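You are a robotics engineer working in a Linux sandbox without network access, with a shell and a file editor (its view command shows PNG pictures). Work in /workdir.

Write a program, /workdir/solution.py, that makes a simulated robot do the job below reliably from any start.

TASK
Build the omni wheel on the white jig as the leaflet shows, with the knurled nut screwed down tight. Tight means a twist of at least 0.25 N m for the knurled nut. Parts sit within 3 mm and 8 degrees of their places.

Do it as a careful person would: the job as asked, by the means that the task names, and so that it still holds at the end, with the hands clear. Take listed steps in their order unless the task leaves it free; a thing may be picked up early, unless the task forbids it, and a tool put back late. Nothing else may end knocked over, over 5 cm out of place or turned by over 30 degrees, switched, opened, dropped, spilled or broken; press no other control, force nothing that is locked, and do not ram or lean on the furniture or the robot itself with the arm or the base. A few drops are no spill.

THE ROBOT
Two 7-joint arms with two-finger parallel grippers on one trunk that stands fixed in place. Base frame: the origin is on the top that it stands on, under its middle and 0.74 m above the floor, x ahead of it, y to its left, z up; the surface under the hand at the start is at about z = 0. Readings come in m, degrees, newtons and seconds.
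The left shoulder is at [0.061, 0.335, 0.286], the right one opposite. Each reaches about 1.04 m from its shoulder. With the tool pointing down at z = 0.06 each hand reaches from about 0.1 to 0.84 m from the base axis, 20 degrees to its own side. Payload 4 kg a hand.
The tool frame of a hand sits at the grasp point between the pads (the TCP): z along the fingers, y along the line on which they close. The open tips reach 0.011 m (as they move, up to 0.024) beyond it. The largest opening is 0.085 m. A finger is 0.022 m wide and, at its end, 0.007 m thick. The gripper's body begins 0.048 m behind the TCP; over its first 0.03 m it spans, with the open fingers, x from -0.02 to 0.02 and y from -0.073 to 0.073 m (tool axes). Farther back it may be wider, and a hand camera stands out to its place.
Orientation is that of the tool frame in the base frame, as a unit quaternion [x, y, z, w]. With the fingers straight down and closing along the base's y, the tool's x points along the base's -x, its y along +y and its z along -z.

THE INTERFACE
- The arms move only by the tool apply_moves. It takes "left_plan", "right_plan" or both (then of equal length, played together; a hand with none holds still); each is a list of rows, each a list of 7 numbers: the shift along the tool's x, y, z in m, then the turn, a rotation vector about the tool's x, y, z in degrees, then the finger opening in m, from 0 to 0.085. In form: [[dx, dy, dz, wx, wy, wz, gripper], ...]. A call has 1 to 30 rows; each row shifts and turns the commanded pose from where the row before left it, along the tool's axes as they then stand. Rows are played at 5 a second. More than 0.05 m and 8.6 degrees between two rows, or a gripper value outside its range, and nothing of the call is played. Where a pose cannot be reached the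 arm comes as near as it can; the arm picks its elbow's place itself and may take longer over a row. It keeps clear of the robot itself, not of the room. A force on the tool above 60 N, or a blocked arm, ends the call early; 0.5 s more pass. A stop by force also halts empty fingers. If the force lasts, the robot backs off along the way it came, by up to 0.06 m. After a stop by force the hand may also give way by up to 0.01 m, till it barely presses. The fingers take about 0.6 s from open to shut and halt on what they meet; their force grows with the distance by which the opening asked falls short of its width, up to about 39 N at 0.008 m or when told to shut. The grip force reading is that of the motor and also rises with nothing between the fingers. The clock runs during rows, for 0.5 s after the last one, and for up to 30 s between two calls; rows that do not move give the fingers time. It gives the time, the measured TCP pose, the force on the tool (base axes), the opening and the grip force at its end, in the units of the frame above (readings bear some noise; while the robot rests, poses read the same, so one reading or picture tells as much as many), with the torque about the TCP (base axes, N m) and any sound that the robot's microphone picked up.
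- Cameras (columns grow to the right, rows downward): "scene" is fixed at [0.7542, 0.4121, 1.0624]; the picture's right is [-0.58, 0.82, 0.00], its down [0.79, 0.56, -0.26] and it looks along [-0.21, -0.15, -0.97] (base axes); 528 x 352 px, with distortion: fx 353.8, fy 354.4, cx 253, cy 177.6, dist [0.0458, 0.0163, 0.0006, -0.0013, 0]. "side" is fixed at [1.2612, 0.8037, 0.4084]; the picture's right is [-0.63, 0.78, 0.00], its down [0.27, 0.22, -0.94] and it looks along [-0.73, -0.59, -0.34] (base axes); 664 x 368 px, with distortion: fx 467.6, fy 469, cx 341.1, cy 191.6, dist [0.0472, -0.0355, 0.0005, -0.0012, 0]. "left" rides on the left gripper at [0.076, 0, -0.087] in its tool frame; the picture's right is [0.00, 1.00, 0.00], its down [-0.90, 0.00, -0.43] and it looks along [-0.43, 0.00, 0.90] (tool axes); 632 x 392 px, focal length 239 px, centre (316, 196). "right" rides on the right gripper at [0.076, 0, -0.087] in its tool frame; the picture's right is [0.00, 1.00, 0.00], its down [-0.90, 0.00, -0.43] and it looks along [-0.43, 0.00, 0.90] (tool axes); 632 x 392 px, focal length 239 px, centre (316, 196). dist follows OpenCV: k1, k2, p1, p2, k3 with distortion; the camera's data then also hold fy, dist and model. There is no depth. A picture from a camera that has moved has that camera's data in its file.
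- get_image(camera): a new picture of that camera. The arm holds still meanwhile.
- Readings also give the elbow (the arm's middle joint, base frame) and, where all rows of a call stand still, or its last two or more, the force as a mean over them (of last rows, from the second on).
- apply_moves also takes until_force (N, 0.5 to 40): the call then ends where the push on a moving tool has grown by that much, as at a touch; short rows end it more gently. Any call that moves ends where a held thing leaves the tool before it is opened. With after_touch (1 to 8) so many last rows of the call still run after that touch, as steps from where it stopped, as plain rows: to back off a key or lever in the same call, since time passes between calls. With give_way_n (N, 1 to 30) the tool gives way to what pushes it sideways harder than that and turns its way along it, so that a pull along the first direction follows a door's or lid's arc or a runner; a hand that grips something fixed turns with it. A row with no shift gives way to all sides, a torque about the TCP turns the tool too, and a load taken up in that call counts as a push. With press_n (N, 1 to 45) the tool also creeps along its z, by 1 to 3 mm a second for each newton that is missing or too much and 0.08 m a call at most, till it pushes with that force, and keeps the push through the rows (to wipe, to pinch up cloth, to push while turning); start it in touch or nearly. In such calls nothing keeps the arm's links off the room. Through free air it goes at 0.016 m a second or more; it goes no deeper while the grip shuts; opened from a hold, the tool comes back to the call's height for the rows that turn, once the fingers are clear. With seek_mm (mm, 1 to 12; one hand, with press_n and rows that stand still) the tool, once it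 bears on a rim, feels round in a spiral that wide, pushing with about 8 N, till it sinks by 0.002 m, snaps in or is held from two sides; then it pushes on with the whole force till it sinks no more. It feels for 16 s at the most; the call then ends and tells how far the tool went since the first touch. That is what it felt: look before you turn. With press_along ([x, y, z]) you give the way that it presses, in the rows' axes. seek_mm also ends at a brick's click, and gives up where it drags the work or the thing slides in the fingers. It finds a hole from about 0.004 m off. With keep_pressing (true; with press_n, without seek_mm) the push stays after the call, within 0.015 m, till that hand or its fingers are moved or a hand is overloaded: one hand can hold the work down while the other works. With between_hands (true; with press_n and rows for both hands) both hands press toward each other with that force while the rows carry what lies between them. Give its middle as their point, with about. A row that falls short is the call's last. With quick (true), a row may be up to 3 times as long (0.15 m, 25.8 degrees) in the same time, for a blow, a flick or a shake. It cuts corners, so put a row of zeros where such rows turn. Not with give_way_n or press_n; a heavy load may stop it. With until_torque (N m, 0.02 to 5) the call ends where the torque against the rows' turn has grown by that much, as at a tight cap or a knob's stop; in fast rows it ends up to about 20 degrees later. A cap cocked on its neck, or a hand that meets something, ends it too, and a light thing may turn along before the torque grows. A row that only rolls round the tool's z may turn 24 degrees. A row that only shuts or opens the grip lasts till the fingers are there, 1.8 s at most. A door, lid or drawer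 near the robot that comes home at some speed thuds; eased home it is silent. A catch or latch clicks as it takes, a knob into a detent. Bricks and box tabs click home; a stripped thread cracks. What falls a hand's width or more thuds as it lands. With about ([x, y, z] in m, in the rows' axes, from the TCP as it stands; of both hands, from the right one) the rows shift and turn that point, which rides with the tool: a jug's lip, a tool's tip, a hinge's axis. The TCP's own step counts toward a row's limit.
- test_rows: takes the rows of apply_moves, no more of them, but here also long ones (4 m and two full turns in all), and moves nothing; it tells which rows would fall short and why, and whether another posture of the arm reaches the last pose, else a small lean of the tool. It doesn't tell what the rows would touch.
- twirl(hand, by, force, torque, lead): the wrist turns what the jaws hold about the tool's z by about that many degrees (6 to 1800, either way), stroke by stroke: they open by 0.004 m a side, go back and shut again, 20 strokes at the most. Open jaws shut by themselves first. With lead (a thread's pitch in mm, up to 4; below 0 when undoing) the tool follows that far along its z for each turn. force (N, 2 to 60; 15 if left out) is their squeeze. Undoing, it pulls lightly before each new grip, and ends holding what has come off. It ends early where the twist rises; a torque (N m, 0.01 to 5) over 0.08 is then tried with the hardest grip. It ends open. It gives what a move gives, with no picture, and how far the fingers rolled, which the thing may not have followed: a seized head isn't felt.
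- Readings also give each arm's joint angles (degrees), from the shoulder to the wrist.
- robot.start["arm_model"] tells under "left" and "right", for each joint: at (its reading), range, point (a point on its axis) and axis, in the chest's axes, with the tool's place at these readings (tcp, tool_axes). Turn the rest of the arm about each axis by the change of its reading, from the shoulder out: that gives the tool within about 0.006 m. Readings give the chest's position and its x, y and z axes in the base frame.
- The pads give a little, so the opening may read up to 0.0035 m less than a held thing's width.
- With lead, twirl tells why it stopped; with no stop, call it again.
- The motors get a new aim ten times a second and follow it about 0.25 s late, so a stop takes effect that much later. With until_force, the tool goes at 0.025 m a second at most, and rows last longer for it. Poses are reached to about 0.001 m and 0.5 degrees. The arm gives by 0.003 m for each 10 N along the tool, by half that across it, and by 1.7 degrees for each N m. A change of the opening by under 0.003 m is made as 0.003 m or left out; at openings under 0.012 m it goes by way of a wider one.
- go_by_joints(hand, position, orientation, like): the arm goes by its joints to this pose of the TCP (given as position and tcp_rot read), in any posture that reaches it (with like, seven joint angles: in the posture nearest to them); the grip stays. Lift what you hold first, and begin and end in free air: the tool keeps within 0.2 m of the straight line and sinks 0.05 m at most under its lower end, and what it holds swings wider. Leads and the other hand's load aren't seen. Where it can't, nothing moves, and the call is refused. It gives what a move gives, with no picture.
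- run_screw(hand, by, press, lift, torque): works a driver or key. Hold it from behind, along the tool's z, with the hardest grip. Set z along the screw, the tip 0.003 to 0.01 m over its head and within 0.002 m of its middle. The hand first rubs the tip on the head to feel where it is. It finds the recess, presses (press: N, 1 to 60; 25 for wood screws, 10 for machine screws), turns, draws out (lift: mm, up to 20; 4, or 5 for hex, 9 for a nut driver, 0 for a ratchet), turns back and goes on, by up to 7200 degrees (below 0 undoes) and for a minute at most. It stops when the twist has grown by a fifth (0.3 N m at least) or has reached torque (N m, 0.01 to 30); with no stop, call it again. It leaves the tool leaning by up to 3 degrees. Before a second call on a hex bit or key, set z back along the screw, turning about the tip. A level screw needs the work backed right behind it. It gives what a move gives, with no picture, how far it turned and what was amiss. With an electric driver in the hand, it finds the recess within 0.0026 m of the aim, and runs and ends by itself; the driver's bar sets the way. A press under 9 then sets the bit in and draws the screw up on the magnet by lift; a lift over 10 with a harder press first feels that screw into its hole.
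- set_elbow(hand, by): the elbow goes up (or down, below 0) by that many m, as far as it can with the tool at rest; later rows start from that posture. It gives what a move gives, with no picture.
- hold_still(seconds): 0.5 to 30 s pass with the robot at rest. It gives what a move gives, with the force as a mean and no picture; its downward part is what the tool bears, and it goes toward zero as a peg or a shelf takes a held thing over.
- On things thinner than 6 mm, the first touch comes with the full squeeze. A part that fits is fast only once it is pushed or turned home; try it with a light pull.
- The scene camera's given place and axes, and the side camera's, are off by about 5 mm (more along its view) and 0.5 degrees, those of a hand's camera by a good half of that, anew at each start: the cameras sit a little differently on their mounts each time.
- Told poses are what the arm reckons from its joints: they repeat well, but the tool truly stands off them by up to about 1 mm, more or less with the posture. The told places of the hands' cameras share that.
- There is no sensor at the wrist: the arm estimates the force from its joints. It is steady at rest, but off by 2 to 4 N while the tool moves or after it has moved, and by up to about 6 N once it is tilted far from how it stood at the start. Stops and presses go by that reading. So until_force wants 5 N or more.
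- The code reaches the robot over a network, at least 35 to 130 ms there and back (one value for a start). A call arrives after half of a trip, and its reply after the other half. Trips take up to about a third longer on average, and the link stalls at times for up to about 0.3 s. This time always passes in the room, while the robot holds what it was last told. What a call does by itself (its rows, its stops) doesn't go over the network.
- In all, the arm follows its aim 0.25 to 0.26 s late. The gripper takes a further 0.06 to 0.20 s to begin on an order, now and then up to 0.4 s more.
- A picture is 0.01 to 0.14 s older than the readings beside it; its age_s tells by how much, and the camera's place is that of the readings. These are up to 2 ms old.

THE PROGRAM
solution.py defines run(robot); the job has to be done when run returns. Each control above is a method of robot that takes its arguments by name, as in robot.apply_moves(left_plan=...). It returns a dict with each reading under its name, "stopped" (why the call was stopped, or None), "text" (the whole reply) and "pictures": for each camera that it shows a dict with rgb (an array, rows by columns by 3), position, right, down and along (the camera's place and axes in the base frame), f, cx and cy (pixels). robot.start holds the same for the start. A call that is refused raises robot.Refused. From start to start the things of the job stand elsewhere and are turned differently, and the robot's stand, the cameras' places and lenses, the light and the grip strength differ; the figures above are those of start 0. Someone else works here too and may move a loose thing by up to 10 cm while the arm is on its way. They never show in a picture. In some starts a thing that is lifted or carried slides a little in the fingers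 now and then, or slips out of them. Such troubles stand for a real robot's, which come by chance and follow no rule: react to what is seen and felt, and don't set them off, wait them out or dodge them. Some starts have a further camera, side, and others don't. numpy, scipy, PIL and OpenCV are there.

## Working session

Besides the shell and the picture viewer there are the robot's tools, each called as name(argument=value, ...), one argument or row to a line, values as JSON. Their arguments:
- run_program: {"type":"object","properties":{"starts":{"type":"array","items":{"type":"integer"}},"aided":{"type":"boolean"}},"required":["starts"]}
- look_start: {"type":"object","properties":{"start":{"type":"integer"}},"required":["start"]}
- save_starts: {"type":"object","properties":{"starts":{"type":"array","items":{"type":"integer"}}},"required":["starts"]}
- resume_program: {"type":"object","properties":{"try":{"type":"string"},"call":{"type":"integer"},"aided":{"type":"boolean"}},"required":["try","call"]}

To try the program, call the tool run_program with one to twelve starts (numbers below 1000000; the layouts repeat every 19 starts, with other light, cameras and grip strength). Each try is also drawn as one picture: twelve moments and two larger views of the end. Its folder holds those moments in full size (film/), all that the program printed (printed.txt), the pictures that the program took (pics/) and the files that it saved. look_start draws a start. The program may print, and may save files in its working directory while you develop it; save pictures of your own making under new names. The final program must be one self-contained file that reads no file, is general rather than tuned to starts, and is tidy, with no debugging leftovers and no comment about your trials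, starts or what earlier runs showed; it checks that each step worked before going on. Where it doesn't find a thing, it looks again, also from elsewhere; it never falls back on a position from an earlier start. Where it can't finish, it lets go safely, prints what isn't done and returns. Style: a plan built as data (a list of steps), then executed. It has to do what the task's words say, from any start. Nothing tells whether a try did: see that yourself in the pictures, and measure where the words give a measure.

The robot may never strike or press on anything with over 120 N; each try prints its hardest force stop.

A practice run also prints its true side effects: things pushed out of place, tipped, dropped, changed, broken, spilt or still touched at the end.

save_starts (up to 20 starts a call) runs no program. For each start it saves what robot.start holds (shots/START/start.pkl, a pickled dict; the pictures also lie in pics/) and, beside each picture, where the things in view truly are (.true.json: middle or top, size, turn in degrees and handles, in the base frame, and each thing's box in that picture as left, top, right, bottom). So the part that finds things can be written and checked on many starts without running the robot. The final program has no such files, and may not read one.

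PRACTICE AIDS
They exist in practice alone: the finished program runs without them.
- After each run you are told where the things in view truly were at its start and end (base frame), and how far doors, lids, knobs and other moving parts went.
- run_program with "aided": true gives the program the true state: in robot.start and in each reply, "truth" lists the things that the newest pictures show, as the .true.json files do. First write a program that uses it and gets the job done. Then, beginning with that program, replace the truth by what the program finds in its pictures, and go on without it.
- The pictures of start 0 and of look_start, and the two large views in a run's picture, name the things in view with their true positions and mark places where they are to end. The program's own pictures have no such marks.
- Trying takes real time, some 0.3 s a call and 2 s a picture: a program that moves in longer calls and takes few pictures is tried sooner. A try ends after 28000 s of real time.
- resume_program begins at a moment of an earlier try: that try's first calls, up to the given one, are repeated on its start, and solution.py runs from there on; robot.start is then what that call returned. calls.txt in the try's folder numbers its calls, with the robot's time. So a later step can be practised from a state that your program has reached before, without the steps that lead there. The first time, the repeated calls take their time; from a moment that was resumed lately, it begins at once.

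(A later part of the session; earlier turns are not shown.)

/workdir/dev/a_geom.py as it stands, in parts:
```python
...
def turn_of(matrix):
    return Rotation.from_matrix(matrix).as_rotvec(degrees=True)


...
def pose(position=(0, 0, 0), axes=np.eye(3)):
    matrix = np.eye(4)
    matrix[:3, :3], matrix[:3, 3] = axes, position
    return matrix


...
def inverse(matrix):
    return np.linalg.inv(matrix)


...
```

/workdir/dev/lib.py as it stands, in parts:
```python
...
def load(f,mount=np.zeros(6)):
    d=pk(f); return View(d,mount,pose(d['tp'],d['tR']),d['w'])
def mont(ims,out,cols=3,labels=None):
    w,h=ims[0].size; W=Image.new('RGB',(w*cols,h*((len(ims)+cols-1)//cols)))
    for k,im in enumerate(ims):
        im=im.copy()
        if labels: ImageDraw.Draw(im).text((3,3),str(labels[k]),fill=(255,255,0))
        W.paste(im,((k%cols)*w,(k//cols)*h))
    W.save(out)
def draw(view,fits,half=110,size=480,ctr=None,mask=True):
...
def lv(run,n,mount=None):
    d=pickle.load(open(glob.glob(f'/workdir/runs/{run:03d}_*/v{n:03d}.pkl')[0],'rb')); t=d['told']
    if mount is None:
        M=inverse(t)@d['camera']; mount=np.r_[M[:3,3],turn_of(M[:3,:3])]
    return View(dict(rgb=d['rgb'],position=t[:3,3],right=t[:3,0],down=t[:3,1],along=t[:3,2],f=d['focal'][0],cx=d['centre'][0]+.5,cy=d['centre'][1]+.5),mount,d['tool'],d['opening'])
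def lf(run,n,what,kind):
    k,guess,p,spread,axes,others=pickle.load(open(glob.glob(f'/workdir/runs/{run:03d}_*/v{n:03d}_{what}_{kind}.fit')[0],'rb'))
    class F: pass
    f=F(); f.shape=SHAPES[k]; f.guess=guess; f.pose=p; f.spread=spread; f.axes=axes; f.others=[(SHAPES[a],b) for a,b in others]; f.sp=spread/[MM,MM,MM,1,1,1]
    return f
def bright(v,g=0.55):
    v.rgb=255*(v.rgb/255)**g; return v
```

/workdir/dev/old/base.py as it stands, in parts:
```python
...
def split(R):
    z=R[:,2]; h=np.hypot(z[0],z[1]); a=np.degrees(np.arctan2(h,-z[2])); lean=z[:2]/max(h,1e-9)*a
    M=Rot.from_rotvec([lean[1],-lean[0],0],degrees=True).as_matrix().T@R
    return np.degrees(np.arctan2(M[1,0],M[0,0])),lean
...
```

```bash
cd /workdir; grep -v "down 0\|TRUE wheel" runs/010_start3/printed.txt | cut -c1-170 | awk '/STEP roller [2-4]/{skip=1} /STEP (roller [15]|middle|cover|washer|nut|hub)/{skip=0} !skip' | head -150
```

```text
10 rollers
  v1 calibrate jig [ 500.5 -198.9   -0.5] yaw -144.2 d [-0.1 -0.  -0.1  0.2 -0.3 -0. ] q 0.79 n 507
  v2 calibrate jig [ 500.3 -199.6    1. ] yaw -144.1 d [-0.2 -0.8  1.5  0.1 -0.3  0. ] q 0.74 n 524
  v3 calibrate jig [ 500.2 -198.5   -1.6] yaw -144.2 d [-0.3  0.4 -1.2  0.1 -0.2 -0. ] q 0.75 n 521
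  v4 calibrate jig [ 494.9 -197.1   -0.8] yaw -144.1 d [-5.6  1.8 -0.4  0.1  0.   0. ] q 0.76 n 519
  v5 calibrate jig [ 495.  -197.5   -0.3] yaw -144.2 d [-5.5  1.4  0.2  0.1 -0.1 -0.1] q 0.79 n 376
  v6 calibrate jig [ 493.4 -203.1   -0.5] yaw -144.1 d [-7.  -4.2 -0.  -0.2  0.3 -0. ] q 0.77 n 521
  v1 calibrate jig [ 496.9 -200.9   -0. ] yaw -144.0 d [-0.1  0.  -0.   0.1 -0.1 -0. ] q 0.80 n 507
  v2 calibrate jig [ 496.7 -201.1    0.4] yaw -144.0 d [-0.3 -0.2  0.4  0.1 -0.1  0. ] q 0.74 n 524
  v3 calibrate jig [ 496.9 -201.    -0.1] yaw -144.0 d [-0.1 -0.  -0.1  0.1  0.1  0. ] q 0.75 n 521
  v4 calibrate jig [ 497.  -200.9   -0.3] yaw -144.0 d [ 0.   0.1 -0.3  0.   0.  -0. ] q 0.76 n 519
  v5 calibrate jig [ 497.  -201.     0.1] yaw -144.0 d [-0.   0.   0.1 -0.1 -0.1 -0. ] q 0.80 n 375
  v6 calibrate jig [ 497.  -201.1   -0.1] yaw -144.0 d [ 0.  -0.1 -0.1 -0.2  0.1 -0. ] q 0.77 n 522
mount [ 2.44 -0.88 -0.83 -0.07  0.44  0.02] [ 496.99 -200.95   -0.  ] -144.0101014391969
STEP hub on the jig
  v7 measure middle [489.9 -75.9  -0. ] yaw -154.6 d [-2.2 -0.2 -0.   0.   0.   0.4] q 0.68 n 1485
    gripped middle (0,) err [-0.6 -1.   1.4] F [-0.9, -0.9, 2.2] w 0.046 t 25.3 [ 19  47 -20  94  22  43  48]
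  v8 held middle [491.4 -73.1  39.7] yaw -154.4 d [ 2.4  2.2  0.5  0.1 -0.2 -0.4] q 0.65 n 1054
    lower 3 () err [-0.   0.3 -0. ] F [1.5, -0.1, -2.4] w 0.046 t 31.0 
    lower 0 () err [0.2 0.5 0.7] F [0.2, -0.8, -1.0] w 0.046 t 31.9 
    let go middle () err [0.1 0.3 0.5] F [0.4, -1.0, -0.4] w 0.0545 t 33.1 [ 24  44 -21 102  24  38  45]
  v9 measure hub [ 238.1 -140.1   -0.3] yaw 112.3 d [ 2.3 -2.1 -0.3  0.   0.   0.3] q 0.73 n 1089
    gripped hub (0,) err [-0.   0.3  0. ] F [1.1, -0.3, 0.4] w 0.0292 t 42.6 [ 37  28 -13 140  25  14  21]
  v10 held hub [ 499.2 -200.6   45. ] yaw 143.7 d [-0.7  2.1 -0.1 -0.1  0.1  0.1] q 0.71 n 746
  v10 measure jig [ 496.8 -200.8    0. ] yaw -144.0 d [ 0.1 -0.2  0.   0.  -0.   0.1] q 0.66 n 171
    lower 6 () err [ 0.   0.1 -0. ] F [1.2, -0.7, -2.6] w 0.0292 t 49.4 
    lower 0 () err [ 0.2  0.2 -0. ] F [-0.1, -0.5, -0.7] w 0.0292 t 50.5 
    let go hub () err [ 0.1  0.1 -0.1] F [-0.1, -0.4, 0.4] w 0.0412 t 51.7 [ -3  41 -30 103  29  43  84]
  v11 measure hub [ 497.3 -201.1   19.5] yaw 144.2 d [-0.5 -0.1 -0.5 -0.   0.2 -0. ] q 0.73 n 1025
   TRUE hub plate [0.497, -0.203, 0.051] 144.0 0 [0.02, 0.083]
STEP roller 1 in the hub
  v12 measure roller [ 637.4 -174.2   17.9] yaw 0.5 d [ 1.4  0.8 -0.1  0.   0.   0.5] q 0.67 n 141
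    gripped roller (0,) err [-0.4  0.   0.3] F [-1.8, -0.3, -0.7] w 0.0232 t 60.7 [  5  57 -20  70  20  56  62]
  v13 held roller [ 457.4 -170.9   70.8] yaw 144.3 d [ 1.1  0.5  0.9  0.   0.3 -0.2] q 0.64 n 83
  v13 measure hub [ 497.5 -200.9   19.9] yaw 144.2 d [-0.1 -0.2  0.4  0.  -0.   0.1] q 0.74 n 851
    lower 9 () err [0.5 0.7 1.5] F [0.4, 1.0, 1.8] w 0.0232 t 69.5 
    lower 3 () err [ 0.4 -0.2  0.8] F [-0.3, 1.9, 0.3] w 0.0232 t 70.6 
    lower 0 () err [ 0.4  0.4 -0.2] F [0.7, 1.0, -0.4] w 0.0232 t 71.6 
    let go roller () err [ 0.2  0.2 -0.1] F [0.7, 1.0, -0.5] w 0.0288 t 73.2 [ 46  37  15 119  23  21  -1]
  v14 measure hub [ 497.8 -201.1   19.8] yaw 143.3 d [-0.3 -0.  -0.1  0.  -0.  -1. ] q 0.73 n 990
  v14 measure roller [ 457.4 -170.7   27.4] yaw 143.6 d [-0.  -0.3 -0.2 -0.6  0.   0.3] q 0.67 n 113
   seat miss [-0.03 -0.28 -0.25]
STEP roller 5 in the hub
  v24 measure roller [ 741.5 -174.3   18. ] yaw 0.6 d [ 1.5  0.7 -0.   0.   0.   0.6] q 0.71 n 141
    gripped roller (0,) err [-0.1 -0.2  0. ] F [-2.8, -0.3, 0.0] w 0.0232 t 150.2 [11 71 -8 34  8 76 75]
  v25 held roller [ 511.6 -150.8   72.5] yaw 71.5 d [-1.1 -1.3 -0.6  0.  -0.   0.2] q 0.69 n 84
  v25 measure hub [ 496.7 -201.1   19.7] yaw 143.9 d [-0.6  0.1  0.2 -0.  -0.   0. ] q 0.73 n 712
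    lower 9 () err [-0.4  0.1 -0.2] F [0.5, 0.6, -1.0] w 0.0232 t 158.9 
    lower 3 () err [0.4 0.7 0.2] F [0.3, 1.0, -0.9] w 0.0232 t 160.1 
    lower 0 () err [-0.2 -0.3 -0.5] F [0.2, 0.0, -2.3] w 0.0232 t 161.0 
    let go roller () err [-0.1 -0.2 -0.1] F [0.3, 0.4, -1.5] w 0.0288 t 162.2 [ 42  52  23  83  -5  60 -40]
  v26 measure hub [ 496.9 -201.2   19.8] yaw 143.2 d [-0.2 -0.   0.1 -0.  -0.  -0.7] q 0.75 n 826
  v26 measure roller [ 513.  -153.4   27.2] yaw 71.9 d [-0.1  0.2 -0.6 -0.1  0.   0.7] q 0.74 n 117
   seat miss [-0.08  0.23 -0.62]
STEP middle plate on the hub
  v27 measure middle [427.1 -50.1   0. ] yaw -147.8 d [ 0.2  0.7  0.   0.   0.  -0.1] q 0.65 n 1576
    gripped middle (0,) err [ 0.8 -0.1  1. ] F [0.4, -1.6, 5.4] w 0.046 t 171.8 [ 45  41  11 105 -12  36 -31]
  v28 held middle [ 437.7 -199.9   93.3] yaw -145.1 d [ 0.4 -0.9  2.  -0.  -0.2  0. ] q 0.68 n 1181
  v28 measure hub [ 496.9 -200.8   19.5] yaw 143.0 d [ 0.3 -0.3 -0.4 -0.   0.  -0.1] q 0.75 n 595
    lower 47 () err [ 0.   0.3 -0.5] F [0.7, -0.9, -2.6] w 0.046 t 181.2 
    lower 34 () err [-0.3 -0.5  0.1] F [-0.1, -1.3, -2.7] w 0.046 t 182.8 
    lower 28 () err [0.4 0.2 0. ] F [0.5, -1.0, -2.3] w 0.046 t 183.9 
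    lower 12 () err [0.3 0.  0.1] F [0.4, -0.7, -1.1] w 0.046 t 185.7 
    lower 5 () err [0.5 0.  0.3] F [-0.4, -0.4, -2.4] w 0.046 t 186.8 
    lower 0 () err [-0.1  0.4  0.2] F [-0.1, -0.7, -1.6] w 0.046 t 188.0 
    let go middle () err [-0.   0.2  0.2] F [0.7, -0.6, -0.5] w 0.0545 t 189.1 [ 25  37  12 106 -11  39  -8]
  v29 measure middle [ 497.2 -200.7   30.8] yaw -145.3 d [-0.4  0.1  0.4 -0.  -0.1 -0.4] q 0.71 n 1331
   TRUE middle plate [0.495, -0.202, 0.044] -145.0 0 [0.031, 0.056]
STEP roller 1 in the middle
  v30 measure roller [ 741.4 -257.8   18. ] yaw -0.3 d [ 1.4  1.2  0.   0.   0.  -0.3] q 0.59 n 141
    gripped roller (0,) err [-0.1  0.4  0.5] F [-1.9, -1.1, 0.3] w 0.0232 t 199.7 [ 16  69  32  43 -31  74 -84]
  v31 held roller [ 483.8 -247.4   98.2] yaw 70.8 d [ 2.3 -1.7  0.4  0.   0.2 -0.1] q 0.51 n 92
  v31 measure middle [ 497.3 -200.2   30.8] yaw -145.2 d [-0.3 -0.3 -0.   0.   0.   0. ] q 0.76 n 999
    lower 9 () err [ 0.   0.2 -0.3] F [1.4, -0.6, 1.0] w 0.0232 t 207.5 
    lower 3 () err [-0.5 -0.4  0.2] F [1.2, -0.8, 0.9] w 0.0232 t 208.7 
    lower 0 () err [-0.3 -0.5 -0.1] F [0.7, 0.0, 1.5] w 0.0232 t 209.6 
    let go roller () err [ 0.  -0.5  0.1] F [1.3, -0.7, 2.0] w 0.0288 t 210.8 [ -3  33   0 117 -37  30  16]
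  v32 measure middle [ 496.9 -200.5   30.8] yaw -145.1 d [ 0.5 -0.  -0.1  0.   0.   0.2] q 0.76 n 1156
  v32 measure roller [ 482.2 -249.8   54.6] yaw -108.8 d [ 0.9  2.2  1.8 -7.4  0.   0.3] q 0.60 n 112
   seat miss [0.89 2.17 1.81]
STEP roller 5 in the middle
  v45 measure roller [ 847.1 -258.6   18. ] yaw 1.4 d [ 3.1  0.4 -0.   0.   0.   1.4] q 0.68 n 140
    gripped roller (18,) err [-1.2  0.1 -1.1] F [-1.5, -0.1, 0.9] w 0.0232 t 305.9 [ 4 69 -4 41  6 53 83]
  v46 held roller [ 447.9 -202.   100.4] yaw 180.0 d [-0.3  1.6 -0.5  0.  -0.4  0.4] q 0.47 n 88
  v46 measure middle [ 497.5 -200.4   31.2] yaw -143.8 d [-0.4 -0.1 -0.1 -0.   0.  -0. ] q 0.77 n 786
    lower 9 () err [ 0.  -0.1  0.9] F [-0.3, -0.2, 3.3] w 0.0228 t 317.0 
    lower 3 () err [ 0.2 -0.  -0.7] F [0.8, -1.0, 0.4] w 0.0228 t 318.1 
    lower 0 () err [0.3 0.1 0.3] F [1.0, -0.2, 0.4] w 0.0228 t 319.1 
    let go roller () err [0.2 0.  0.1] F [0.1, -0.3, 0.5] w 0.0283 t 320.2 [ 33  28  12 131  15   5  53]
  v47 measure middle [ 497.6 -200.3   31.3] yaw -144.6 d [-0.2 -0.   0.1 -0.  -0.  -0.8] q 0.76 n 842
  v47 measure roller [ 446.2 -197.2   55. ] yaw 179.0 d [ 0.9 -2.5  1.7  6.   0.  -0.3] q 0.60 n 112
   seat miss [ 0.86 -2.46  1.73]
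STEP cover on the middle plate
  v48 measure cover [ 253.7 -305.6   -0.1] yaw -82.3 d [-3.1  2.2 -0.1  0.   0.  -0.3] q 0.68 n 739
    gripped cover (9,) err [0.4 0.4 0.7] F [0.9, -1.5, -0.6] w 0.046 t 330.8 [ 20  32  12 143 -14  15  30]
  v49 held cover [ 256.1 -303.7   39.2] yaw -82.3 d [ 3.2 -0.6  0.3 -0.  -0.5  0.3] q 0.62 n 550
    lower 3 () err [ 0.4 -0.1  0.3] F [0.8, -0.9, -1.2] w 0.046 t 336.5 
    lower 0 () err [-0.  -0.1 -0.1] F [0.6, -0.6, -2.1] w 0.046 t 337.5 
    let go cover () err [ 0.1 -0.  -0.1] F [0.6, -0.5, -1.4] w 0.0497 t 339.1 [ 26  35  14 129 -12  26  28]
  v50 measure cover [ 327.8 -270.3   -0.2] yaw -77.3 d [ 0.2 -0.1 -0.2  0.   0.   0.1] q 0.70 n 729
    gripped cover (0,) err [ 0.1 -0.1  0.3] F [0.9, -0.9, -0.1] w 0.0455 t 347.5 [ 17  32   6 137 -18  11  36]
  v51 held cover [ 451.6 -232.9   96.5] yaw -73.0 d [ 3.6 -0.2  0.1  0.1 -0.1  0.2] q 0.73 n 544
  v51 measure middle [ 497.1 -200.5   30.9] yaw -144.7 d [ 0.6 -0.2 -0.4 -0.  -0.  -0.1] q 0.67 n 786
    lower 22 () err [-0.5  0.2  0.4] F [0.9, -0.6, -1.5] w 0.0453 t 355.9 
    lower 12 () err [-0.4  0.4  0.2] F [0.0, -1.3, -0.6] w 0.0453 t 357.3 
    lower 6 () err [0.4 0.  0.6] F [-0.4, 0.0, -1.6] w 0.0453 t 358.4 
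    lower 3 () err [0.8 0.1 2.6] F [-0.3, -1.2, 2.6] w 0.0453 t 359.4 
  v52 held cover [ 448.4 -235.5   95. ] yaw -72.7 d [ 0.4  0.2  0.4 -0.1  0.2 -0. ] q 0.73 n 547
  v52 measure middle [ 497.1 -200.4   30.7] yaw -144.7 d [-0.1 -0.  -0.1 -0.  -0.   0. ] q 0.69 n 797
    lower 22 () err [ 0.4 -0.   0.1] F [0.3, -1.0, -1.2] w 0.0453 t 365.8 
    lower 12 () err [ 0.1 -0.3 -0.1] F [0.4, -1.3, -1.0] w 0.0453 t 367.1 
    lower 6 () err [ 0.  -0.3 -0.1] F [0.5, -0.8, -0.9] w 0.0453 t 368.3 
    lower 3 () err [-0.1 -0.  -0.4] F [0.3, -0.4, -1.2] w 0.0453 t 369.2 
    lower 0 () err [ 0.  -0.1  0.2] F [0.3, -0.8, -0.1] w 0.0453 t 370.2 
    let go cover () err [ 0.  -0.1  0. ] F [0.7, -0.7, -0.6] w 0.0492 t 371.3 [ 26  37  14 102 -13  42  30]
  v53 measure cover [ 496.7 -200.9   55.7] yaw -72.8 d [ 0.3 -0.5 -0.  -0.2 -0.  -0.1] q 0.77 n 635
   TRUE cover plate [0.495, -0.204, 0.06] -73.0 0 [0.056, 0.064]
STEP washer on the stud
  v54 measure washer [ 463.6 -292.3   -0.1] yaw 56.0 d [ 2.  -1.7 -0.1  0.   0.   0. ] q 0.80 n 141
    gripped washer (0,) err [ 0.  -0.1  0.3] F [-0.3, -1.4, 0.0] w 0.0405 t 381.3 [ 12  39  10 115 -14  28  49]
  v55 held washer [ 467.9 -222.8   94.8] yaw 53.1 d [-0.8  0.2  0.8  0.2 -1.3 -0. ] q 0.64 n 102
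  v55 measure hub [ 497.  -201.4   19.1] yaw 143.2 d [-0.4  0.3 -0.4  0.   0.   0.2] q 0.74 n 222
    lower 15 () err [-0.1 -0.3 -0.1] F [0.8, -0.7, 0.0] w 0.0405 t 389.1 
    lower 8 () err [ 0.2 -0.2  0. ] F [0.0, -1.2, -0.5] w 0.0405 t 390.3 
    lower 0 () err [ 0.7 -0.3  0.5] F [0.3, -0.2, 1.5] w 0.0405 t 391.6 
    let go washer () err [ 0.4 -0.2  0.1] F [0.4, -0.8, -0.4] w 0.0508 t 392.8 [ 26  35  14 104 -12  41  32]
  v56 measure washer [ 497.5 -201.2   63.6] yaw 53.1 d [ 0.4 -0.4  0.6  0.1  0.1  0. ] q 0.82 n 113
   TRUE thrust washer [0.496, -0.202, 0.068] 53.0 0 [0.064, 0.072]
STEP nut on the stud
  v57 measure nut [  78.7 -167.9   -0.2] yaw -2.0 d [ 1.7  1.2 -0.2  0.   0.   0. ] q 0.56 n 136
    gripped nut (15,) err [-0.4  0.4  0.2] F [0.4, -0.1, -1.0] w 0.0368 t 403.4 [ 78  32  -2 144  -3  19  -4]
  v58 held nut [  79.3 -169.    38.9] yaw -2.0 d [-1.3  0.3  1.4 -0.1  0.3  0.1] q 0.63 n 93
    lower 3 () err [-0.1 -0.3  0.4] F [0.8, 0.0, -2.1] w 0.0368 t 409.5 
    lower 0 () err [-0.3 -0.3 -0.2] F [-0.1, 0.2, -2.4] w 0.0368 t 410.5 
    let go nut () err [-0.2 -0.2 -0. ] F [-0.2, -0.2, -1.8] w 0.0471 t 411.8 [ 70  37   2 123  -6  36  -2]
  v59 measure nut [149.3 -69.3  -0.1] yaw -14.4 d [-0.6  0.9 -0.1  0.   0.   0. ] q 0.50 n 141
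    gripped nut (0,) err [ 0.1 -0.5 -0.2] F [0.9, -0.4, -0.1] w 0.0368 t 420.6 [ 72  31   1 138  -4  11  -6]
  v60 held nut [ 476.1 -229.9   93.5] yaw -21.9 d [-0.6  0.3  2.  -0.4  0.7 -0. ] q 0.59 n 100
  v60 measure hub [ 497.4 -201.    19. ] yaw 144.1 d [-0.1 -0.5 -0.1 -0.   0.   0.8] q 0.60 n 122
None
    press 0 () err [-1.1 -0.4  8.7] F [-3.2, -2.7, 3.5] w 0.0368 t 430.1 
   TRUE knurled nut [0.495, -0.202, 0.089] -21.0 0 [0.082, 0.096]
['t: 452.7', 'fingers rolled: 360.0', 'strokes: 3'] {'stopped': None, 't': 452.7, 'fingers rolled': 360.0, 'strokes': 3, 'pictures': {}}
    twirl 0 () err [-2.5 -1.1  7.1] F [0.6, -1.9, -0.1] w 0.0552 t 452.7 
   TRUE knurled nut [0.495, -0.202, 0.087] -21.0 0 [0.08, 0.094]
['t: 485.1', 'fingers rolled: 360.0', 'strokes: 3'] {'stopped': None, 't': 485.1, 'fingers rolled': 360.0, 'strokes': 3, 'pictures': {}}
    twirl 1 () err [-2.2 -2.5  5. ] F [0.7, -0.8, -0.9] w 0.0552 t 485.1 
   TRUE knurled nut [0.495, -0.202, 0.085] -21.0 0 [0.078, 0.092]
['t: 517.5', 'fingers rolled: 360.0', 'strokes: 3'] {'stopped': None, 't': 517.5, 'fingers rolled': 360.0, 'strokes': 3, 'pictures': {}}
    twirl 2 () err [-1.6 -2.6  3.6] F [-0.2, -1.0, -0.4] w 0.0552 t 517.5 
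```

```bash
cd /workdir; grep "mount\|seat miss\|STEP\|lower 0" runs/010_start2/printed.txt | cut -c1-110 | paste -sd' ' | fold -w 4000; echo; grep "mount\|seat miss" runs/010_start3/printed.txt | paste -sd' '; grep -c "held roller" runs/010_start3/printed.txt runs/010_start2/printed.txt
```

```text
mount [-4.39  2.78 -3.21  0.18  0.3  -0.17] [504.69 201.05  -0.  ] -108.02602990706674 STEP hub on the jig     lower 0 () err [ 0.3 -0.1 -0.5] F [-0.9, 1.1, 1.9] w 0.0288 t 33.0  STEP roller 1 in the hub     lower 0 () err [0.1 0.2 0.1] F [-1.6, -0.3, 3.6] w 0.0232 t 53.3     seat miss [-0.42  0.49 -0.41] STEP roller 2 in the hub     lower 0 () err [0.  0.  0.4] F [-0.6, -1.5, 4.2] w 0.0232 t 76.0     seat miss [ 0.55 -0.91 -0.17] STEP roller 3 in the hub     lower 0 () err [-0.1 -0.1  0.1] F [-1.6, 1.4, 2.7] w 0.0232 t 98.9     seat miss [ 0.01 -0.56 -0.45] STEP roller 4 in the hub     lower 0 () err [-0.1  0.2 -0.2] F [-0.3, -0.6, 3.1] w 0.0232 t 120.4     seat miss [ 0.15 -0.18 -0.74] STEP roller 5 in the hub     lower 0 () err [ 0.1 -0.2 -0. ] F [0.8, 0.7, 2.0] w 0.0232 t 141.9     seat miss [ 0.09  0.38 -0.53] STEP middle plate on the hub     lower 0 () err [0.7 0.  0.6] F [-0.1, 0.5, 3.7] w 0.0459 t 168.9  STEP roller 1 in the middle     lower 0 () err [ 0.1  0.2 -0.3] F [-1.0, 0.1, 3.9] w 0.0227 t 202.1     seat miss [-0.11  0.09  0.15] STEP roller 2 in the middle     lower 0 () err [-0.1 -0.1 -0.5] F [0.1, 0.4, 2.9] w 0.0235 t 226.0     seat miss [ 0.37 -1.9   1.16] STEP roller 3 in the middle     lower 0 () err [ 0.7  0.3 -0.2] F [-1.3, 1.1, 2.0] w 0.0232 t 249.9     seat miss [-0.58  0.27 -0.61] STEP roller 4 in the middle     lower 0 () err [-0.1  0.1 -0. ] F [-0.8, 0.4, 2.9] w 0.0235 t 273.0     seat miss [0.45 2.09 1.01] STEP roller 5 in the middle     lower 0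 () err [-0.2  0.1 -0.2] F [-1.9, -2.0, 2.5] w 0.0232 t 297.7     seat miss [0.68 0.48 0.27] STEP cover on the middle plate

mount [ 2.44 -0.88 -0.83 -0.07  0.44  0.02] [ 496.99 -200.95   -0.  ] -144.0101014391969    seat miss [-0.03 -0.28 -0.25]    seat miss [-0.17 -0.15 -0.45]    seat miss [-0.05  0.32 -0.45]    seat miss [ 0.14  0.37 -0.62]    seat miss [-0.08  0.23 -0.62]    seat miss [0.89 2.17 1.81]    seat miss [0.89 1.43 0.91]    seat miss [0.98 2.08 1.18]    seat miss [-0.18 -0.33 -0.05]    seat miss [ 0.86 -2.46  1.73]
runs/010_start3/printed.txt:13
runs/010_start2/printed.txt:12
```

```bash
cd /workdir; for s in 3 2; do awk '/STEP/{if(n>1)print buf; buf="";n=0} /held roller/{n++} {buf=buf"\n"substr($0,1,125)} END{if(n>1)print buf}' runs/010_start$s/printed.txt | grep -v "down 0\|TRUE\|let go\|^$"; done; sed -i "s#/workdir/runs/{run:03d}_\*/#/workdir/runs/{run if isinstance(run,str) else '%03d_*'%run}/#g" dev/lib.py; sed -i "s#f'/workdir/runs/{run if isinstance(run,str) else '%03d_\*'%run}/#f'/workdir/runs/{rn(run)}/#g" dev/lib.py; echo "def rn(run): return run if isinstance(run,str) else '%03d_*'%run" >> dev/lib.py; grep -n "rn(run)" dev/lib.py | cut -c1-150
```

```text
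STEP roller 2 in the middle
  v33 measure roller [ 795.1 -173.6   18. ] yaw 1.6 d [ 3.1  1.4 -0.   0.   0.   1.6] q 0.59 n 140
    gripped roller (9,) err [-1.4 -0.1 -0.6] F [-3.6, -0.2, 1.7] w 0.0237 t 221.3 [ 21  72  33  34 -32  70 -91]
  v34 held roller [ 538.7 -229.    97.4] yaw 142.5 d [ 2.9 -0.2  0.1  0.  -0.4  0.6] q 0.60 n 89
  v34 measure middle [ 496.4 -200.3   30.8] yaw -145.1 d [ 0.3 -0.4  0.   0.   0.  -0. ] q 0.76 n 1000
    lower 9 () err [0.5 0.1 1.2] F [0.4, -2.4, 1.9] w 0.0237 t 231.1 
    lower 3 () err [ 2.8 -0.3  3.3] F [2.5, -2.2, 5.2] w 0.0237 t 232.3 
  v35 held roller [ 536.7 -230.5   98.3] yaw 142.4 d [-0.1  0.  -0.5  0.  -0.   0.3] q 0.59 n 88
  v35 measure middle [ 496.2 -200.5   30.9] yaw -144.0 d [0.3 0.1 0.1 0.  0.  1.1] q 0.75 n 1023
    lower 9 () err [-0.1  0.2  0.9] F [-0.6, -1.9, 2.1] w 0.0237 t 237.7 
    lower 3 () err [-0.4  0.3 -0.2] F [-0.2, -1.7, -0.6] w 0.0237 t 238.8 
    lower 0 () err [-0.1  0.4  0.4] F [0.2, -1.3, 0.4] w 0.0237 t 239.8 
  v36 measure middle [ 496.5 -200.8   30.9] yaw -143.4 d [-0.1  0.3 -0.   0.  -0.   0.5] q 0.75 n 1119
  v36 measure roller [ 539.2 -229.4   53.8] yaw -38.2 d [ 0.9  1.4  0.9 -0.6  0.  -2.8] q 0.58 n 116
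   seat miss [0.89 1.43 0.91]
STEP roller 4 in the middle
  v40 measure roller [ 847.3 -174.4   17.9] yaw -1.5 d [ 3.3  0.6 -0.1  0.   0.  -1.5] q 0.63 n 140
    gripped roller (18,) err [-1.4  0.2 -0.9] F [-2.4, -0.2, 0.0] w 0.0232 t 270.5 [13 72  0 33  5 58 74]
  v41 held roller [ 479.6 -153.4   97.2] yaw 109.6 d [-0.7 -0.1 -0.6  0.   0.  -0.5] q 0.57 n 82
  v41 measure middle [ 497.3 -201.    31. ] yaw -142.8 d [-0.2  0.4  0.  -0.   0.  -0. ] q 0.79 n 742
    lower 9 () err [ 0.5 -0.1  1.1] F [0.1, -0.2, 1.9] w 0.0232 t 279.4 
    lower 3 () err [1.6 2.4 3.7] F [-0.2, 1.7, 6.1] w 0.0232 t 280.5 
  v42 held roller [ 481.1 -153.5   98. ] yaw 109.4 d [ 0.2 -0.3 -0.3  0.  -0.  -0.2] q 0.57 n 81
  v42 measure middle [ 497.3 -201.2   31.1] yaw -143.8 d [ 0.1  0.3  0.2 -0.   0.  -1. ] q 0.78 n 770
    lower 9 () err [0.1 0.5 1.6] F [0.0, 0.8, 2.1] w 0.0232 t 285.8 
    lower 3 () err [0.7 2.8 3.8] F [-1.3, 2.6, 5.3] w 0.0232 t 287.0 
  v43 held roller [ 481.4 -153.2   98.7] yaw 108.6 d [-0.2  0.1 -0.2  0.   0.1 -0.1] q 0.57 n 80
  v43 measure middle [ 497.3 -201.1   31.2] yaw -143.9 d [-0.  -0.1  0.1 -0.   0.  -0.1] q 0.77 n 756
    lower 9 () err [ 0.4 -0.1 -0.1] F [0.3, -0.2, -1.8] w 0.0232 t 292.2 
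    lower 3 () err [-0.2  0.6 -0.5] F [2.1, 0.5, -0.4] w 0.0237 t 293.6 
    lower 0 () err [-0.2 -0.  -0.7] F [0.4, -1.3, -0.9] w 0.0232 t 294.5 
  v44 measure middle [ 497.3 -200.7   31.3] yaw -143.8 d [-0.2 -0.3  0.1  0.  -0.   0.1] q 0.79 n 882
  v44 measure roller [ 481.8 -152.8   53.2] yaw 108.1 d [-0.2 -0.3 -0.1 -0.8  0.  -0.2] q 0.64 n 112
   seat miss [-0.18 -0.33 -0.05]
STEP roller 1 in the middle
  v28 measure roller [260.5 258.7  17.9] yaw 0.3 d [-0.5 -0.3 -0.1  0.   0.   0.3] q 0.64 n 141
    gripped roller (6,) err [0.3 0.  0.1] F [-1.8, -1.0, 2.2] w 0.0227 t 179.8 [  3  30 -18 142  25  16  47]
  v29 held roller [555.8 201.9  97.5] yaw 0.4 d [-0.5 -0.1 -0.1  0.   0.2 -0.1] q 0.54 n 84
  v29 measure middle [504.9 200.5  31. ] yaw -35.8 d [-0.1  0.   0.4 -0.   0.   0.1] q 0.69 n 1002
    lower 9 () err [0.2 0.2 2.1] F [-1.1, -0.4, 6.5] w 0.0227 t 189.7 
  v30 held roller [555.1 201.3  97.4] yaw -0.0 d [-0.  -0.2  0.1  0.   0.2 -0. ] q 0.57 n 82
  v30 measure middle [504.9 200.5  30.9] yaw -35.9 d [ 0.   0.  -0.   0.  -0.  -0.1] q 0.70 n 994
    lower 9 () err [ 0.4 -0.3  2.1] F [-0.9, 0.2, 5.9] w 0.0227 t 194.8 
  v31 held roller [555.9 200.   97.9] yaw 0.1 d [ 0.1 -0.1  0.2  0.   0.2  0. ] q 0.57 n 85
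  v31 measure middle [504.9 200.4  30.8] yaw -35.9 d [-0.  -0.1 -0.2  0.  -0.   0. ] q 0.71 n 994
    lower 9 () err [-0.2  0.5 -0.2] F [-0.2, -0.3, 4.5] w 0.0227 t 199.9 
    lower 3 () err [-0.1  0.2 -0.2] F [-2.0, -1.5, 4.3] w 0.0227 t 201.1 
    lower 0 () err [ 0.1  0.2 -0.3] F [-1.0, 0.1, 3.9] w 0.0227 t 202.1 
  v32 measure middle [504.7 200.3  31. ] yaw -35.9 d [-0.  -0.2  0.2  0.   0.   0. ] q 0.72 n 1121
  v32 measure roller [555.2 200.6  53. ] yaw 1.3 d [-0.1  0.1  0.1 -0.9  0.   1.2] q 0.50 n 118
   seat miss [-0.11  0.09  0.15]
35:    d=pickle.load(open(glob.glob(f'/workdir/runs/{rn(run)}/v{n:03d}.pkl')[0],'rb')); t=d['told']
40:    k,guess,p,spread,axes,others=pickle.load(open(glob.glob(f'/workdir/runs/{rn(run)}/v{n:03d}_{what}_{kind}.fit')[0],'rb'))
46:def rn(run): return run if isinstance(run,str) else '%03d_*'%run
```

```bash
cd /workdir; cat > dev/t14.py <<'EOF'
import sys; sys.path.insert(0,'dev')
from lib import *
ims=[];L=[]
for run,n,what in (('010_start2',29,'held'),('010_start2',41,'measure'),('010_start3',41,'held'),('010_start3',32,'measure'),('010_start3',34,'held'),('010_start3',47,'measure')):
    v=lv(run,n); f=lf(run,n,what,'roller'); g=lf(run,n,'measure','middle')
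    ims.append(draw(bright(v,0.7),[f,g],half=75,size=500,mask=False)); L.append(f'{run} {n} {what}')
mont(ims,'t.png',3,L)
EOF
python3 dev/t14.py
```

```text
(no output)
```

View /workdir/t.png

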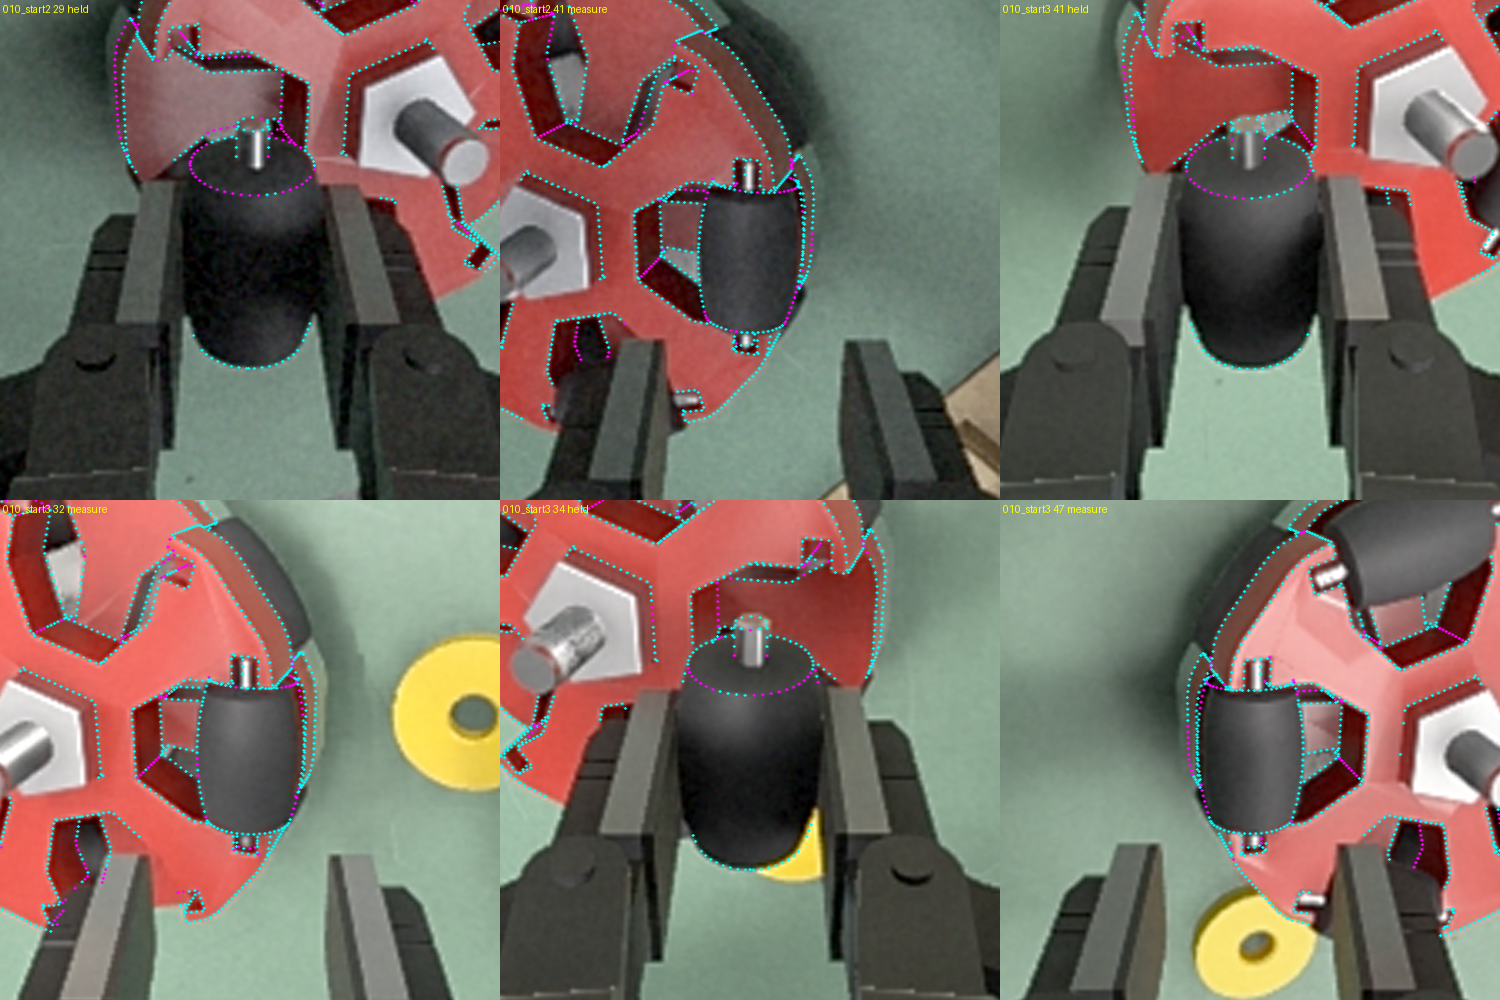

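```bash
cd /workdir; cat > dev/t15.py <<'EOF'
import sys; sys.path.insert(0,'dev')
from lib import *
for run in ('010_start3','010_start2'):
  for fn in sorted(glob.glob(f'runs/{run}/v*_held_*.fit')):
    b=os.path.basename(fn); n=int(b[1:4]); k=b.split('_')[2][:-4]
    v=lv(run,n); f=lf(run,n,'held',k); C=inverse(v.tool)@v.told
    if n<12 and 'C0' not in dir(): pass
    cam=pose((0.076,0,-0.087),np.array([[0,1,0],[-0.9029,0,-0.4298],[-0.4298,0,0.9029]]).T)
    T=v.told@inverse(cam); D=inverse(v.tool)@T
    print(run[-1],n,k,'stale',(D[:3,3]*1000).round(1),turn_of(D[:3,:3]).round(2),'guess',((inverse(v.tool)@f.guess)[:3,3]*1000).round(1),'inhand',((inverse(T)@f.pose)[:3,3]*1000).round(1))
EOF
python3 dev/t15.py; python3 -c "
import pickle,numpy as np
from scipy.spatial.transform import Rotation as R
for s in (0,3,6):
  d=pickle.load(open(f'/workdir/shots/{s}/start.pkl','rb'))
  for h in ('left','right'):
    p=d['pictures'][h]; M=R.from_quat(d[h+'_tcp_rot']).as_matrix(); print(s,h,(M.T@(p['position']-np.array(d[h+'_position']))).round(4),(M.T@p['along']).round(4),(M.T@p['right']).round(4))
"
```

```text
3 8 middle stale [ 1.5  2.  -1.3] [ 0.07 -0.03 -0.11] guess [-10.4  -0.3  34.9] inhand [-9.5 -0.1 36.8]
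3 10 hub stale [ 0.7  2.1 -1.3] [ 0.06  0.   -0.05] guess [-0.1  1.3 46.3] inhand [-1.5  1.4 47.4]
3 13 roller stale [ 2.5  0.7 -1. ] [-0.02 -0.09 -0.02] guess [ 0.1 -0.  17.5] inhand [-1.3 -0.2 19.3]
3 16 roller stale [-0.1 -2.3 -0.3] [ 0.01 -0.05 -0.08] guess [ 0.7 -0.  18.1] inhand [-0.3  0.9 18.3]
3 19 roller stale [ 1.9 -1.4 -0.6] [-0.1  -0.03 -0.03] guess [ 0.1  0.  18.2] inhand [ 0.9  0.1 19.5]
3 22 roller stale [ 1.6  1.  -1.4] [-0.07 -0.05 -0.08] guess [-0.4  0.  18.6] inhand [-2.3 -0.2 19.8]
3 25 roller stale [ 1.3 -1.5 -1.5] [-0.1   0.    0.01] guess [ 0.4  0.  19. ] inhand [-2.1  0.2 19.9]
3 28 middle stale [ 1.5 -1.4 -0.6] [-0.1 -0.1 -0.1] guess [10.4 -0.5 33.9] inhand [ 9.4 -0.1 36.5]
3 31 roller stale [ 1.  -2.3 -0.3] [-0.05 -0.1  -0.01] guess [ 0.3  0.  18.8] inhand [ 1.7  0.5 19.5]
3 34 roller stale [ 2.6 -0.2 -0.9] [-0.03 -0.1   0.05] guess [-0.1 -0.  19.4] inhand [ 0.2  0.1 20.3]
3 35 roller stale [ 2.3 -0.1 -1.2] [ 0.02 -0.03 -0.05] guess [ 2.8 -0.2 19.4] inhand [ 0.4 -0.  20.1]
3 38 roller stale [ 0.4  1.8 -1.7] [-0.08 -0.14  0.04] guess [ 0.1 -0.  19.7] inhand [-2.1 -0.5 20.7]
3 41 roller stale [ 2.  -0.1 -1. ] [-0.03 -0.08 -0.04] guess [ 0.2  0.  19.7] inhand [-2.4  0.  20.2]
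3 42 roller stale [ 2.3 -0.5 -1.3] [-0.05  0.05 -0.04] guess [-0.4 -0.1 19.1] inhand [-2.5  0.1 20.2]
3 43 roller stale [ 2.  -0.4 -1.3] [-0.05 -0.07  0.02] guess [-0.2 -0.4 18.9] inhand [-2.4  0.1 20. ]
3 46 roller stale [ 1.6  1.9 -0.5] [-0.01 -0.06 -0.02] guess [-0.2  0.  20.2] inhand [-2.1 -0.3 20.1]
3 49 cover stale [ 2.  -0.6 -1.3] [-0.02 -0.07  0.02] guess [-9.6 -0.1 26.5] inhand [-8.4 -0.  28.1]
3 51 cover stale [ 2.  -0.4 -1.3] [ 0.06 -0.11 -0.02] guess [-11.   -0.2  23.1] inhand [-9.4 -0.  24.5]
3 52 cover stale [ 2.3 -0.2 -0.9] [-0.03 -0.01 -0.03] guess [-7.4 -0.4 23.2] inhand [-9.4 -0.  24.5]
3 55 washer stale [ 2.4 -0.  -1.1] [-0.06 -0.1  -0.04] guess [ 0.1 -0.2 24.5] inhand [-3.2 -0.  26.4]
3 58 nut stale [ 1.7  0.9 -1.4] [-0.03 -0.01 -0.05] guess [ 4.2  0.9 29.8] inhand [ 1.3  0.3 32.7]
3 60 nut stale [ 2.6  0.2 -1.4] [ 0.03 -0.07 -0.09] guess [-0.2 -0.2 27.5] inhand [-3.2  0.  30.9]
2 8 hub stale [ 0.9 -0.2  0.7] [-0.08 -0.02 -0.02] guess [-0.1  1.5 46.4] inhand [-1.5  1.4 46.3]
2 11 roller stale [ 0.2  0.7 -0. ] [-0.18 -0.07  0.03] guess [-0.3  0.  18.3] inhand [-1.7 -0.2 18.2]
2 14 roller stale [ 0.5 -0.1  0.1] [0.03 0.09 0.04] guess [ 0.2  0.  17.8] inhand [-1.7 -0.1 17.7]
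2 17 roller stale [0.8 0.5 0.3] [-0.1  -0.14  0.03] guess [ 0.1  0.  17.7] inhand [-1.4 -0.2 17.5]
2 20 roller stale [0.3 0.8 0.2] [-0.03 -0.14 -0.04] guess [-0.1 -0.  18.3] inhand [-1.5 -0.2 18. ]
2 23 roller stale [ 0.8 -0.4  0.4] [0.   0.   0.01] guess [-0.3  0.  18.4] inhand [-1.7 -0.1 18. ]
2 26 middle stale [ 1.  -0.   0.5] [-0.11  0.05 -0.03] guess [-11.2   0.2  34.2] inhand [-9.8 -0.  33.8]
2 29 roller stale [0.8 0.  0.1] [-0.05 -0.02 -0.05] guess [ 0.   0.  18.9] inhand [-1.3 -0.2 18.7]
2 30 roller stale [ 0.8 -0.1  0.2] [-0.05  0.11 -0.02] guess [-0.5 -0.1 18.8] inhand [-1.3 -0.1 18.7]
2 31 roller stale [ 0.6 -0.2  0.7] [-0.09  0.01  0.04] guess [-0.5 -0.3 18.9] inhand [-1.  -0.2 18.3]
2 34 roller stale [0.6 0.6 0.4] [-0.03 -0.05 -0.02] guess [-0.1  0.  18.8] inhand [-1.2 -0.3 18.5]
2 37 roller stale [-0.2  0.2  0.2] [-0.03 -0.08 -0.04] guess [-0.   0.  19.7] inhand [-1.6 -0.1 19.4]
2 40 roller stale [ 0.8  0.6 -0.1] [-0.1  -0.07  0.01] guess [ 0.1  0.  19.4] inhand [-1.5 -0.2 19.4]
2 43 roller stale [0.3 0.4 0.1] [-0.02 -0.13  0.  ] guess [ 0.6 -0.  19.5] inhand [-0.6 -0.3 19.3]
0 left [ 0.0761  0.0005 -0.0868] [-4.314e-01 -2.000e-04  9.022e-01] [-1.e-04  1.e+00  1.e-04]
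0 right [ 0.0778  0.0017 -0.0882] [-4.313e-01 -3.000e-04  9.022e-01] [-7.e-04  1.e+00  0.e+00]
3 left [ 0.076  -0.0002 -0.0866] [-4.301e-01  2.000e-04  9.028e-01] [ 2.e-04  1.e+00 -1.e-04]
3 right [ 0.0748  0.0014 -0.088 ] [-0.4305 -0.0012  0.9026] [1.0e-04 1.0e+00 1.4e-03]
6 left [ 0.0757  0.0001 -0.0868] [-0.428  -0.001   0.9038] [-1.1e-03  1.0e+00  6.0e-04]
6 right [ 0.0761  0.0016 -0.0879] [-4.298e-01 -1.000e-04  9.028e-01] [-3.e-04  1.e+00 -2.e-04]
```

```bash
cd /workdir
python3 - <<'EOF'
from PIL import Image, ImageDraw
W=Image.new('RGB',(528*3,352*3))
for k,s in enumerate((0,2,3,5,7,12,13,15,18)):
    im=Image.open(f'shots/{s}/pics/000_scene.png').convert('RGB'); ImageDraw.Draw(im).text((3,3),f'{s} {im.size}',fill=(255,255,0)); W.paste(im,((k%3)*528,(k//3)*352))
W.save('t.png')
import json,glob,os
for s in range(19):
    d=json.load(open(f'shots/{s}/pics/000_scene.json')); import pickle; st=pickle.load(open(f'shots/{s}/start.pkl','rb'))
    print(s,d['position'],d['along'],d['f'],'side' in st['pictures'],st['left_position'],st['right_position'])
EOF
```

```text
0 [0.7542, 0.4121, 1.0624] [-0.2096, -0.1476, -0.9666] 353.8 True [0.4539, 0.4026, 0.3107] [0.3759, -0.0144, 0.2954]
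1 [0.882, 0.1318, 1.0157] [-0.3116, 0.0858, -0.9463] 328.6 True [0.4459, 0.4067, 0.3231] [0.3755, 0.0177, 0.3316]
2 [0.7593, 0.4918, 1.0684] [-0.2267, -0.2459, -0.9424] 422.1 True [0.5379, 0.5301, 0.251] [0.3762, 0.0127, 0.2814]
3 [0.6271, -0.3702, 1.0502] [-0.0979, 0.1414, -0.9851] 330.1 True [0.3762, -0.0002, 0.3527] [0.4329, -0.4542, 0.303]
4 [0.8494, 0.6481, 1.3682] [-0.2529, -0.3028, -0.9189] 482.7 True [0.4617, 0.4838, 0.3039] [0.3754, 0.0139, 0.3279]
5 [0.6007, 0.364, 1.1001] [-0.032, -0.1703, -0.9849] 451.7 True [0.4146, 0.4695, 0.2982] [0.3759, 0.0273, 0.2739]
6 [0.8231, 0.6899, 1.366] [-0.2152, -0.3549, -0.9098] 482.7 True [0.5016, 0.566, 0.2687] [0.3733, 0.0449, 0.2869]
7 [0.4992, -0.6957, 1.4573] [-0.0135, 0.3057, -0.952] 482.7 True [0.3748, -0.0276, 0.26] [0.4646, -0.4206, 0.2614]
8 [0.6399, 0.3719, 1.0845] [-0.1482, -0.1289, -0.9805] 408.7 True [0.5108, 0.4533, 0.3285] [0.3766, -0.0065, 0.3212]
9 [0.7735, 0.4612, 1.0723] [-0.2485, -0.2112, -0.9453] 399.2 True [0.4733, 0.5847, 0.2735] [0.3753, -0.0261, 0.2835]
10 [0.5987, 0.3824, 1.0921] [-0.0215, -0.1616, -0.9866] 398.9 True [0.4268, 0.4594, 0.2771] [0.4575, -0.0463, 0.2449]
11 [0.4986, 0.1653, 1.1009] [0.0798, 0.153, -0.985] 319.4 True [0.4366, 0.4502, 0.3341] [0.3751, 0.0327, 0.2538]
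12 [0.8782, 0.406, 1.0977] [-0.2417, -0.0514, -0.969] 278.0 True [0.3921, 0.3753, 0.3072] [0.46, -0.021, 0.2457]
13 [0.5253, 0.5024, 1.0872] [0.0274, -0.2376, -0.971] 481.6 True [0.3956, 0.4865, 0.2914] [0.375, 0.0297, 0.3477]
14 [0.5565, 0.5251, 1.0646] [0.1007, -0.2888, -0.9521] 436.0 True [0.3925, 0.4892, 0.2932] [0.3738, 0.0418, 0.3551]
15 [0.5774, 0.4071, 1.1031] [-0.0406, -0.1736, -0.984] 397.0 True [0.3835, 0.3856, 0.3071] [0.3758, 0.0192, 0.3091]
16 [0.525, 0.3951, 1.054] [-0.0196, -0.1303, -0.9913] 425.7 True [0.4236, 0.6216, 0.3343] [0.3718, 0.0584, 0.2954]
17 [0.6243, 0.386, 1.0554] [-0.1041, -0.0652, -0.9924] 393.8 True [0.5043, 0.4579, 0.2614] [0.3748, 0.0257, 0.2517]
18 [0.7895, 0.4155, 1.0878] [-0.1472, -0.2348, -0.9608] 363.1 True [0.5254, 0.4496, 0.2716] [0.3754, -0.0231, 0.3064]
```

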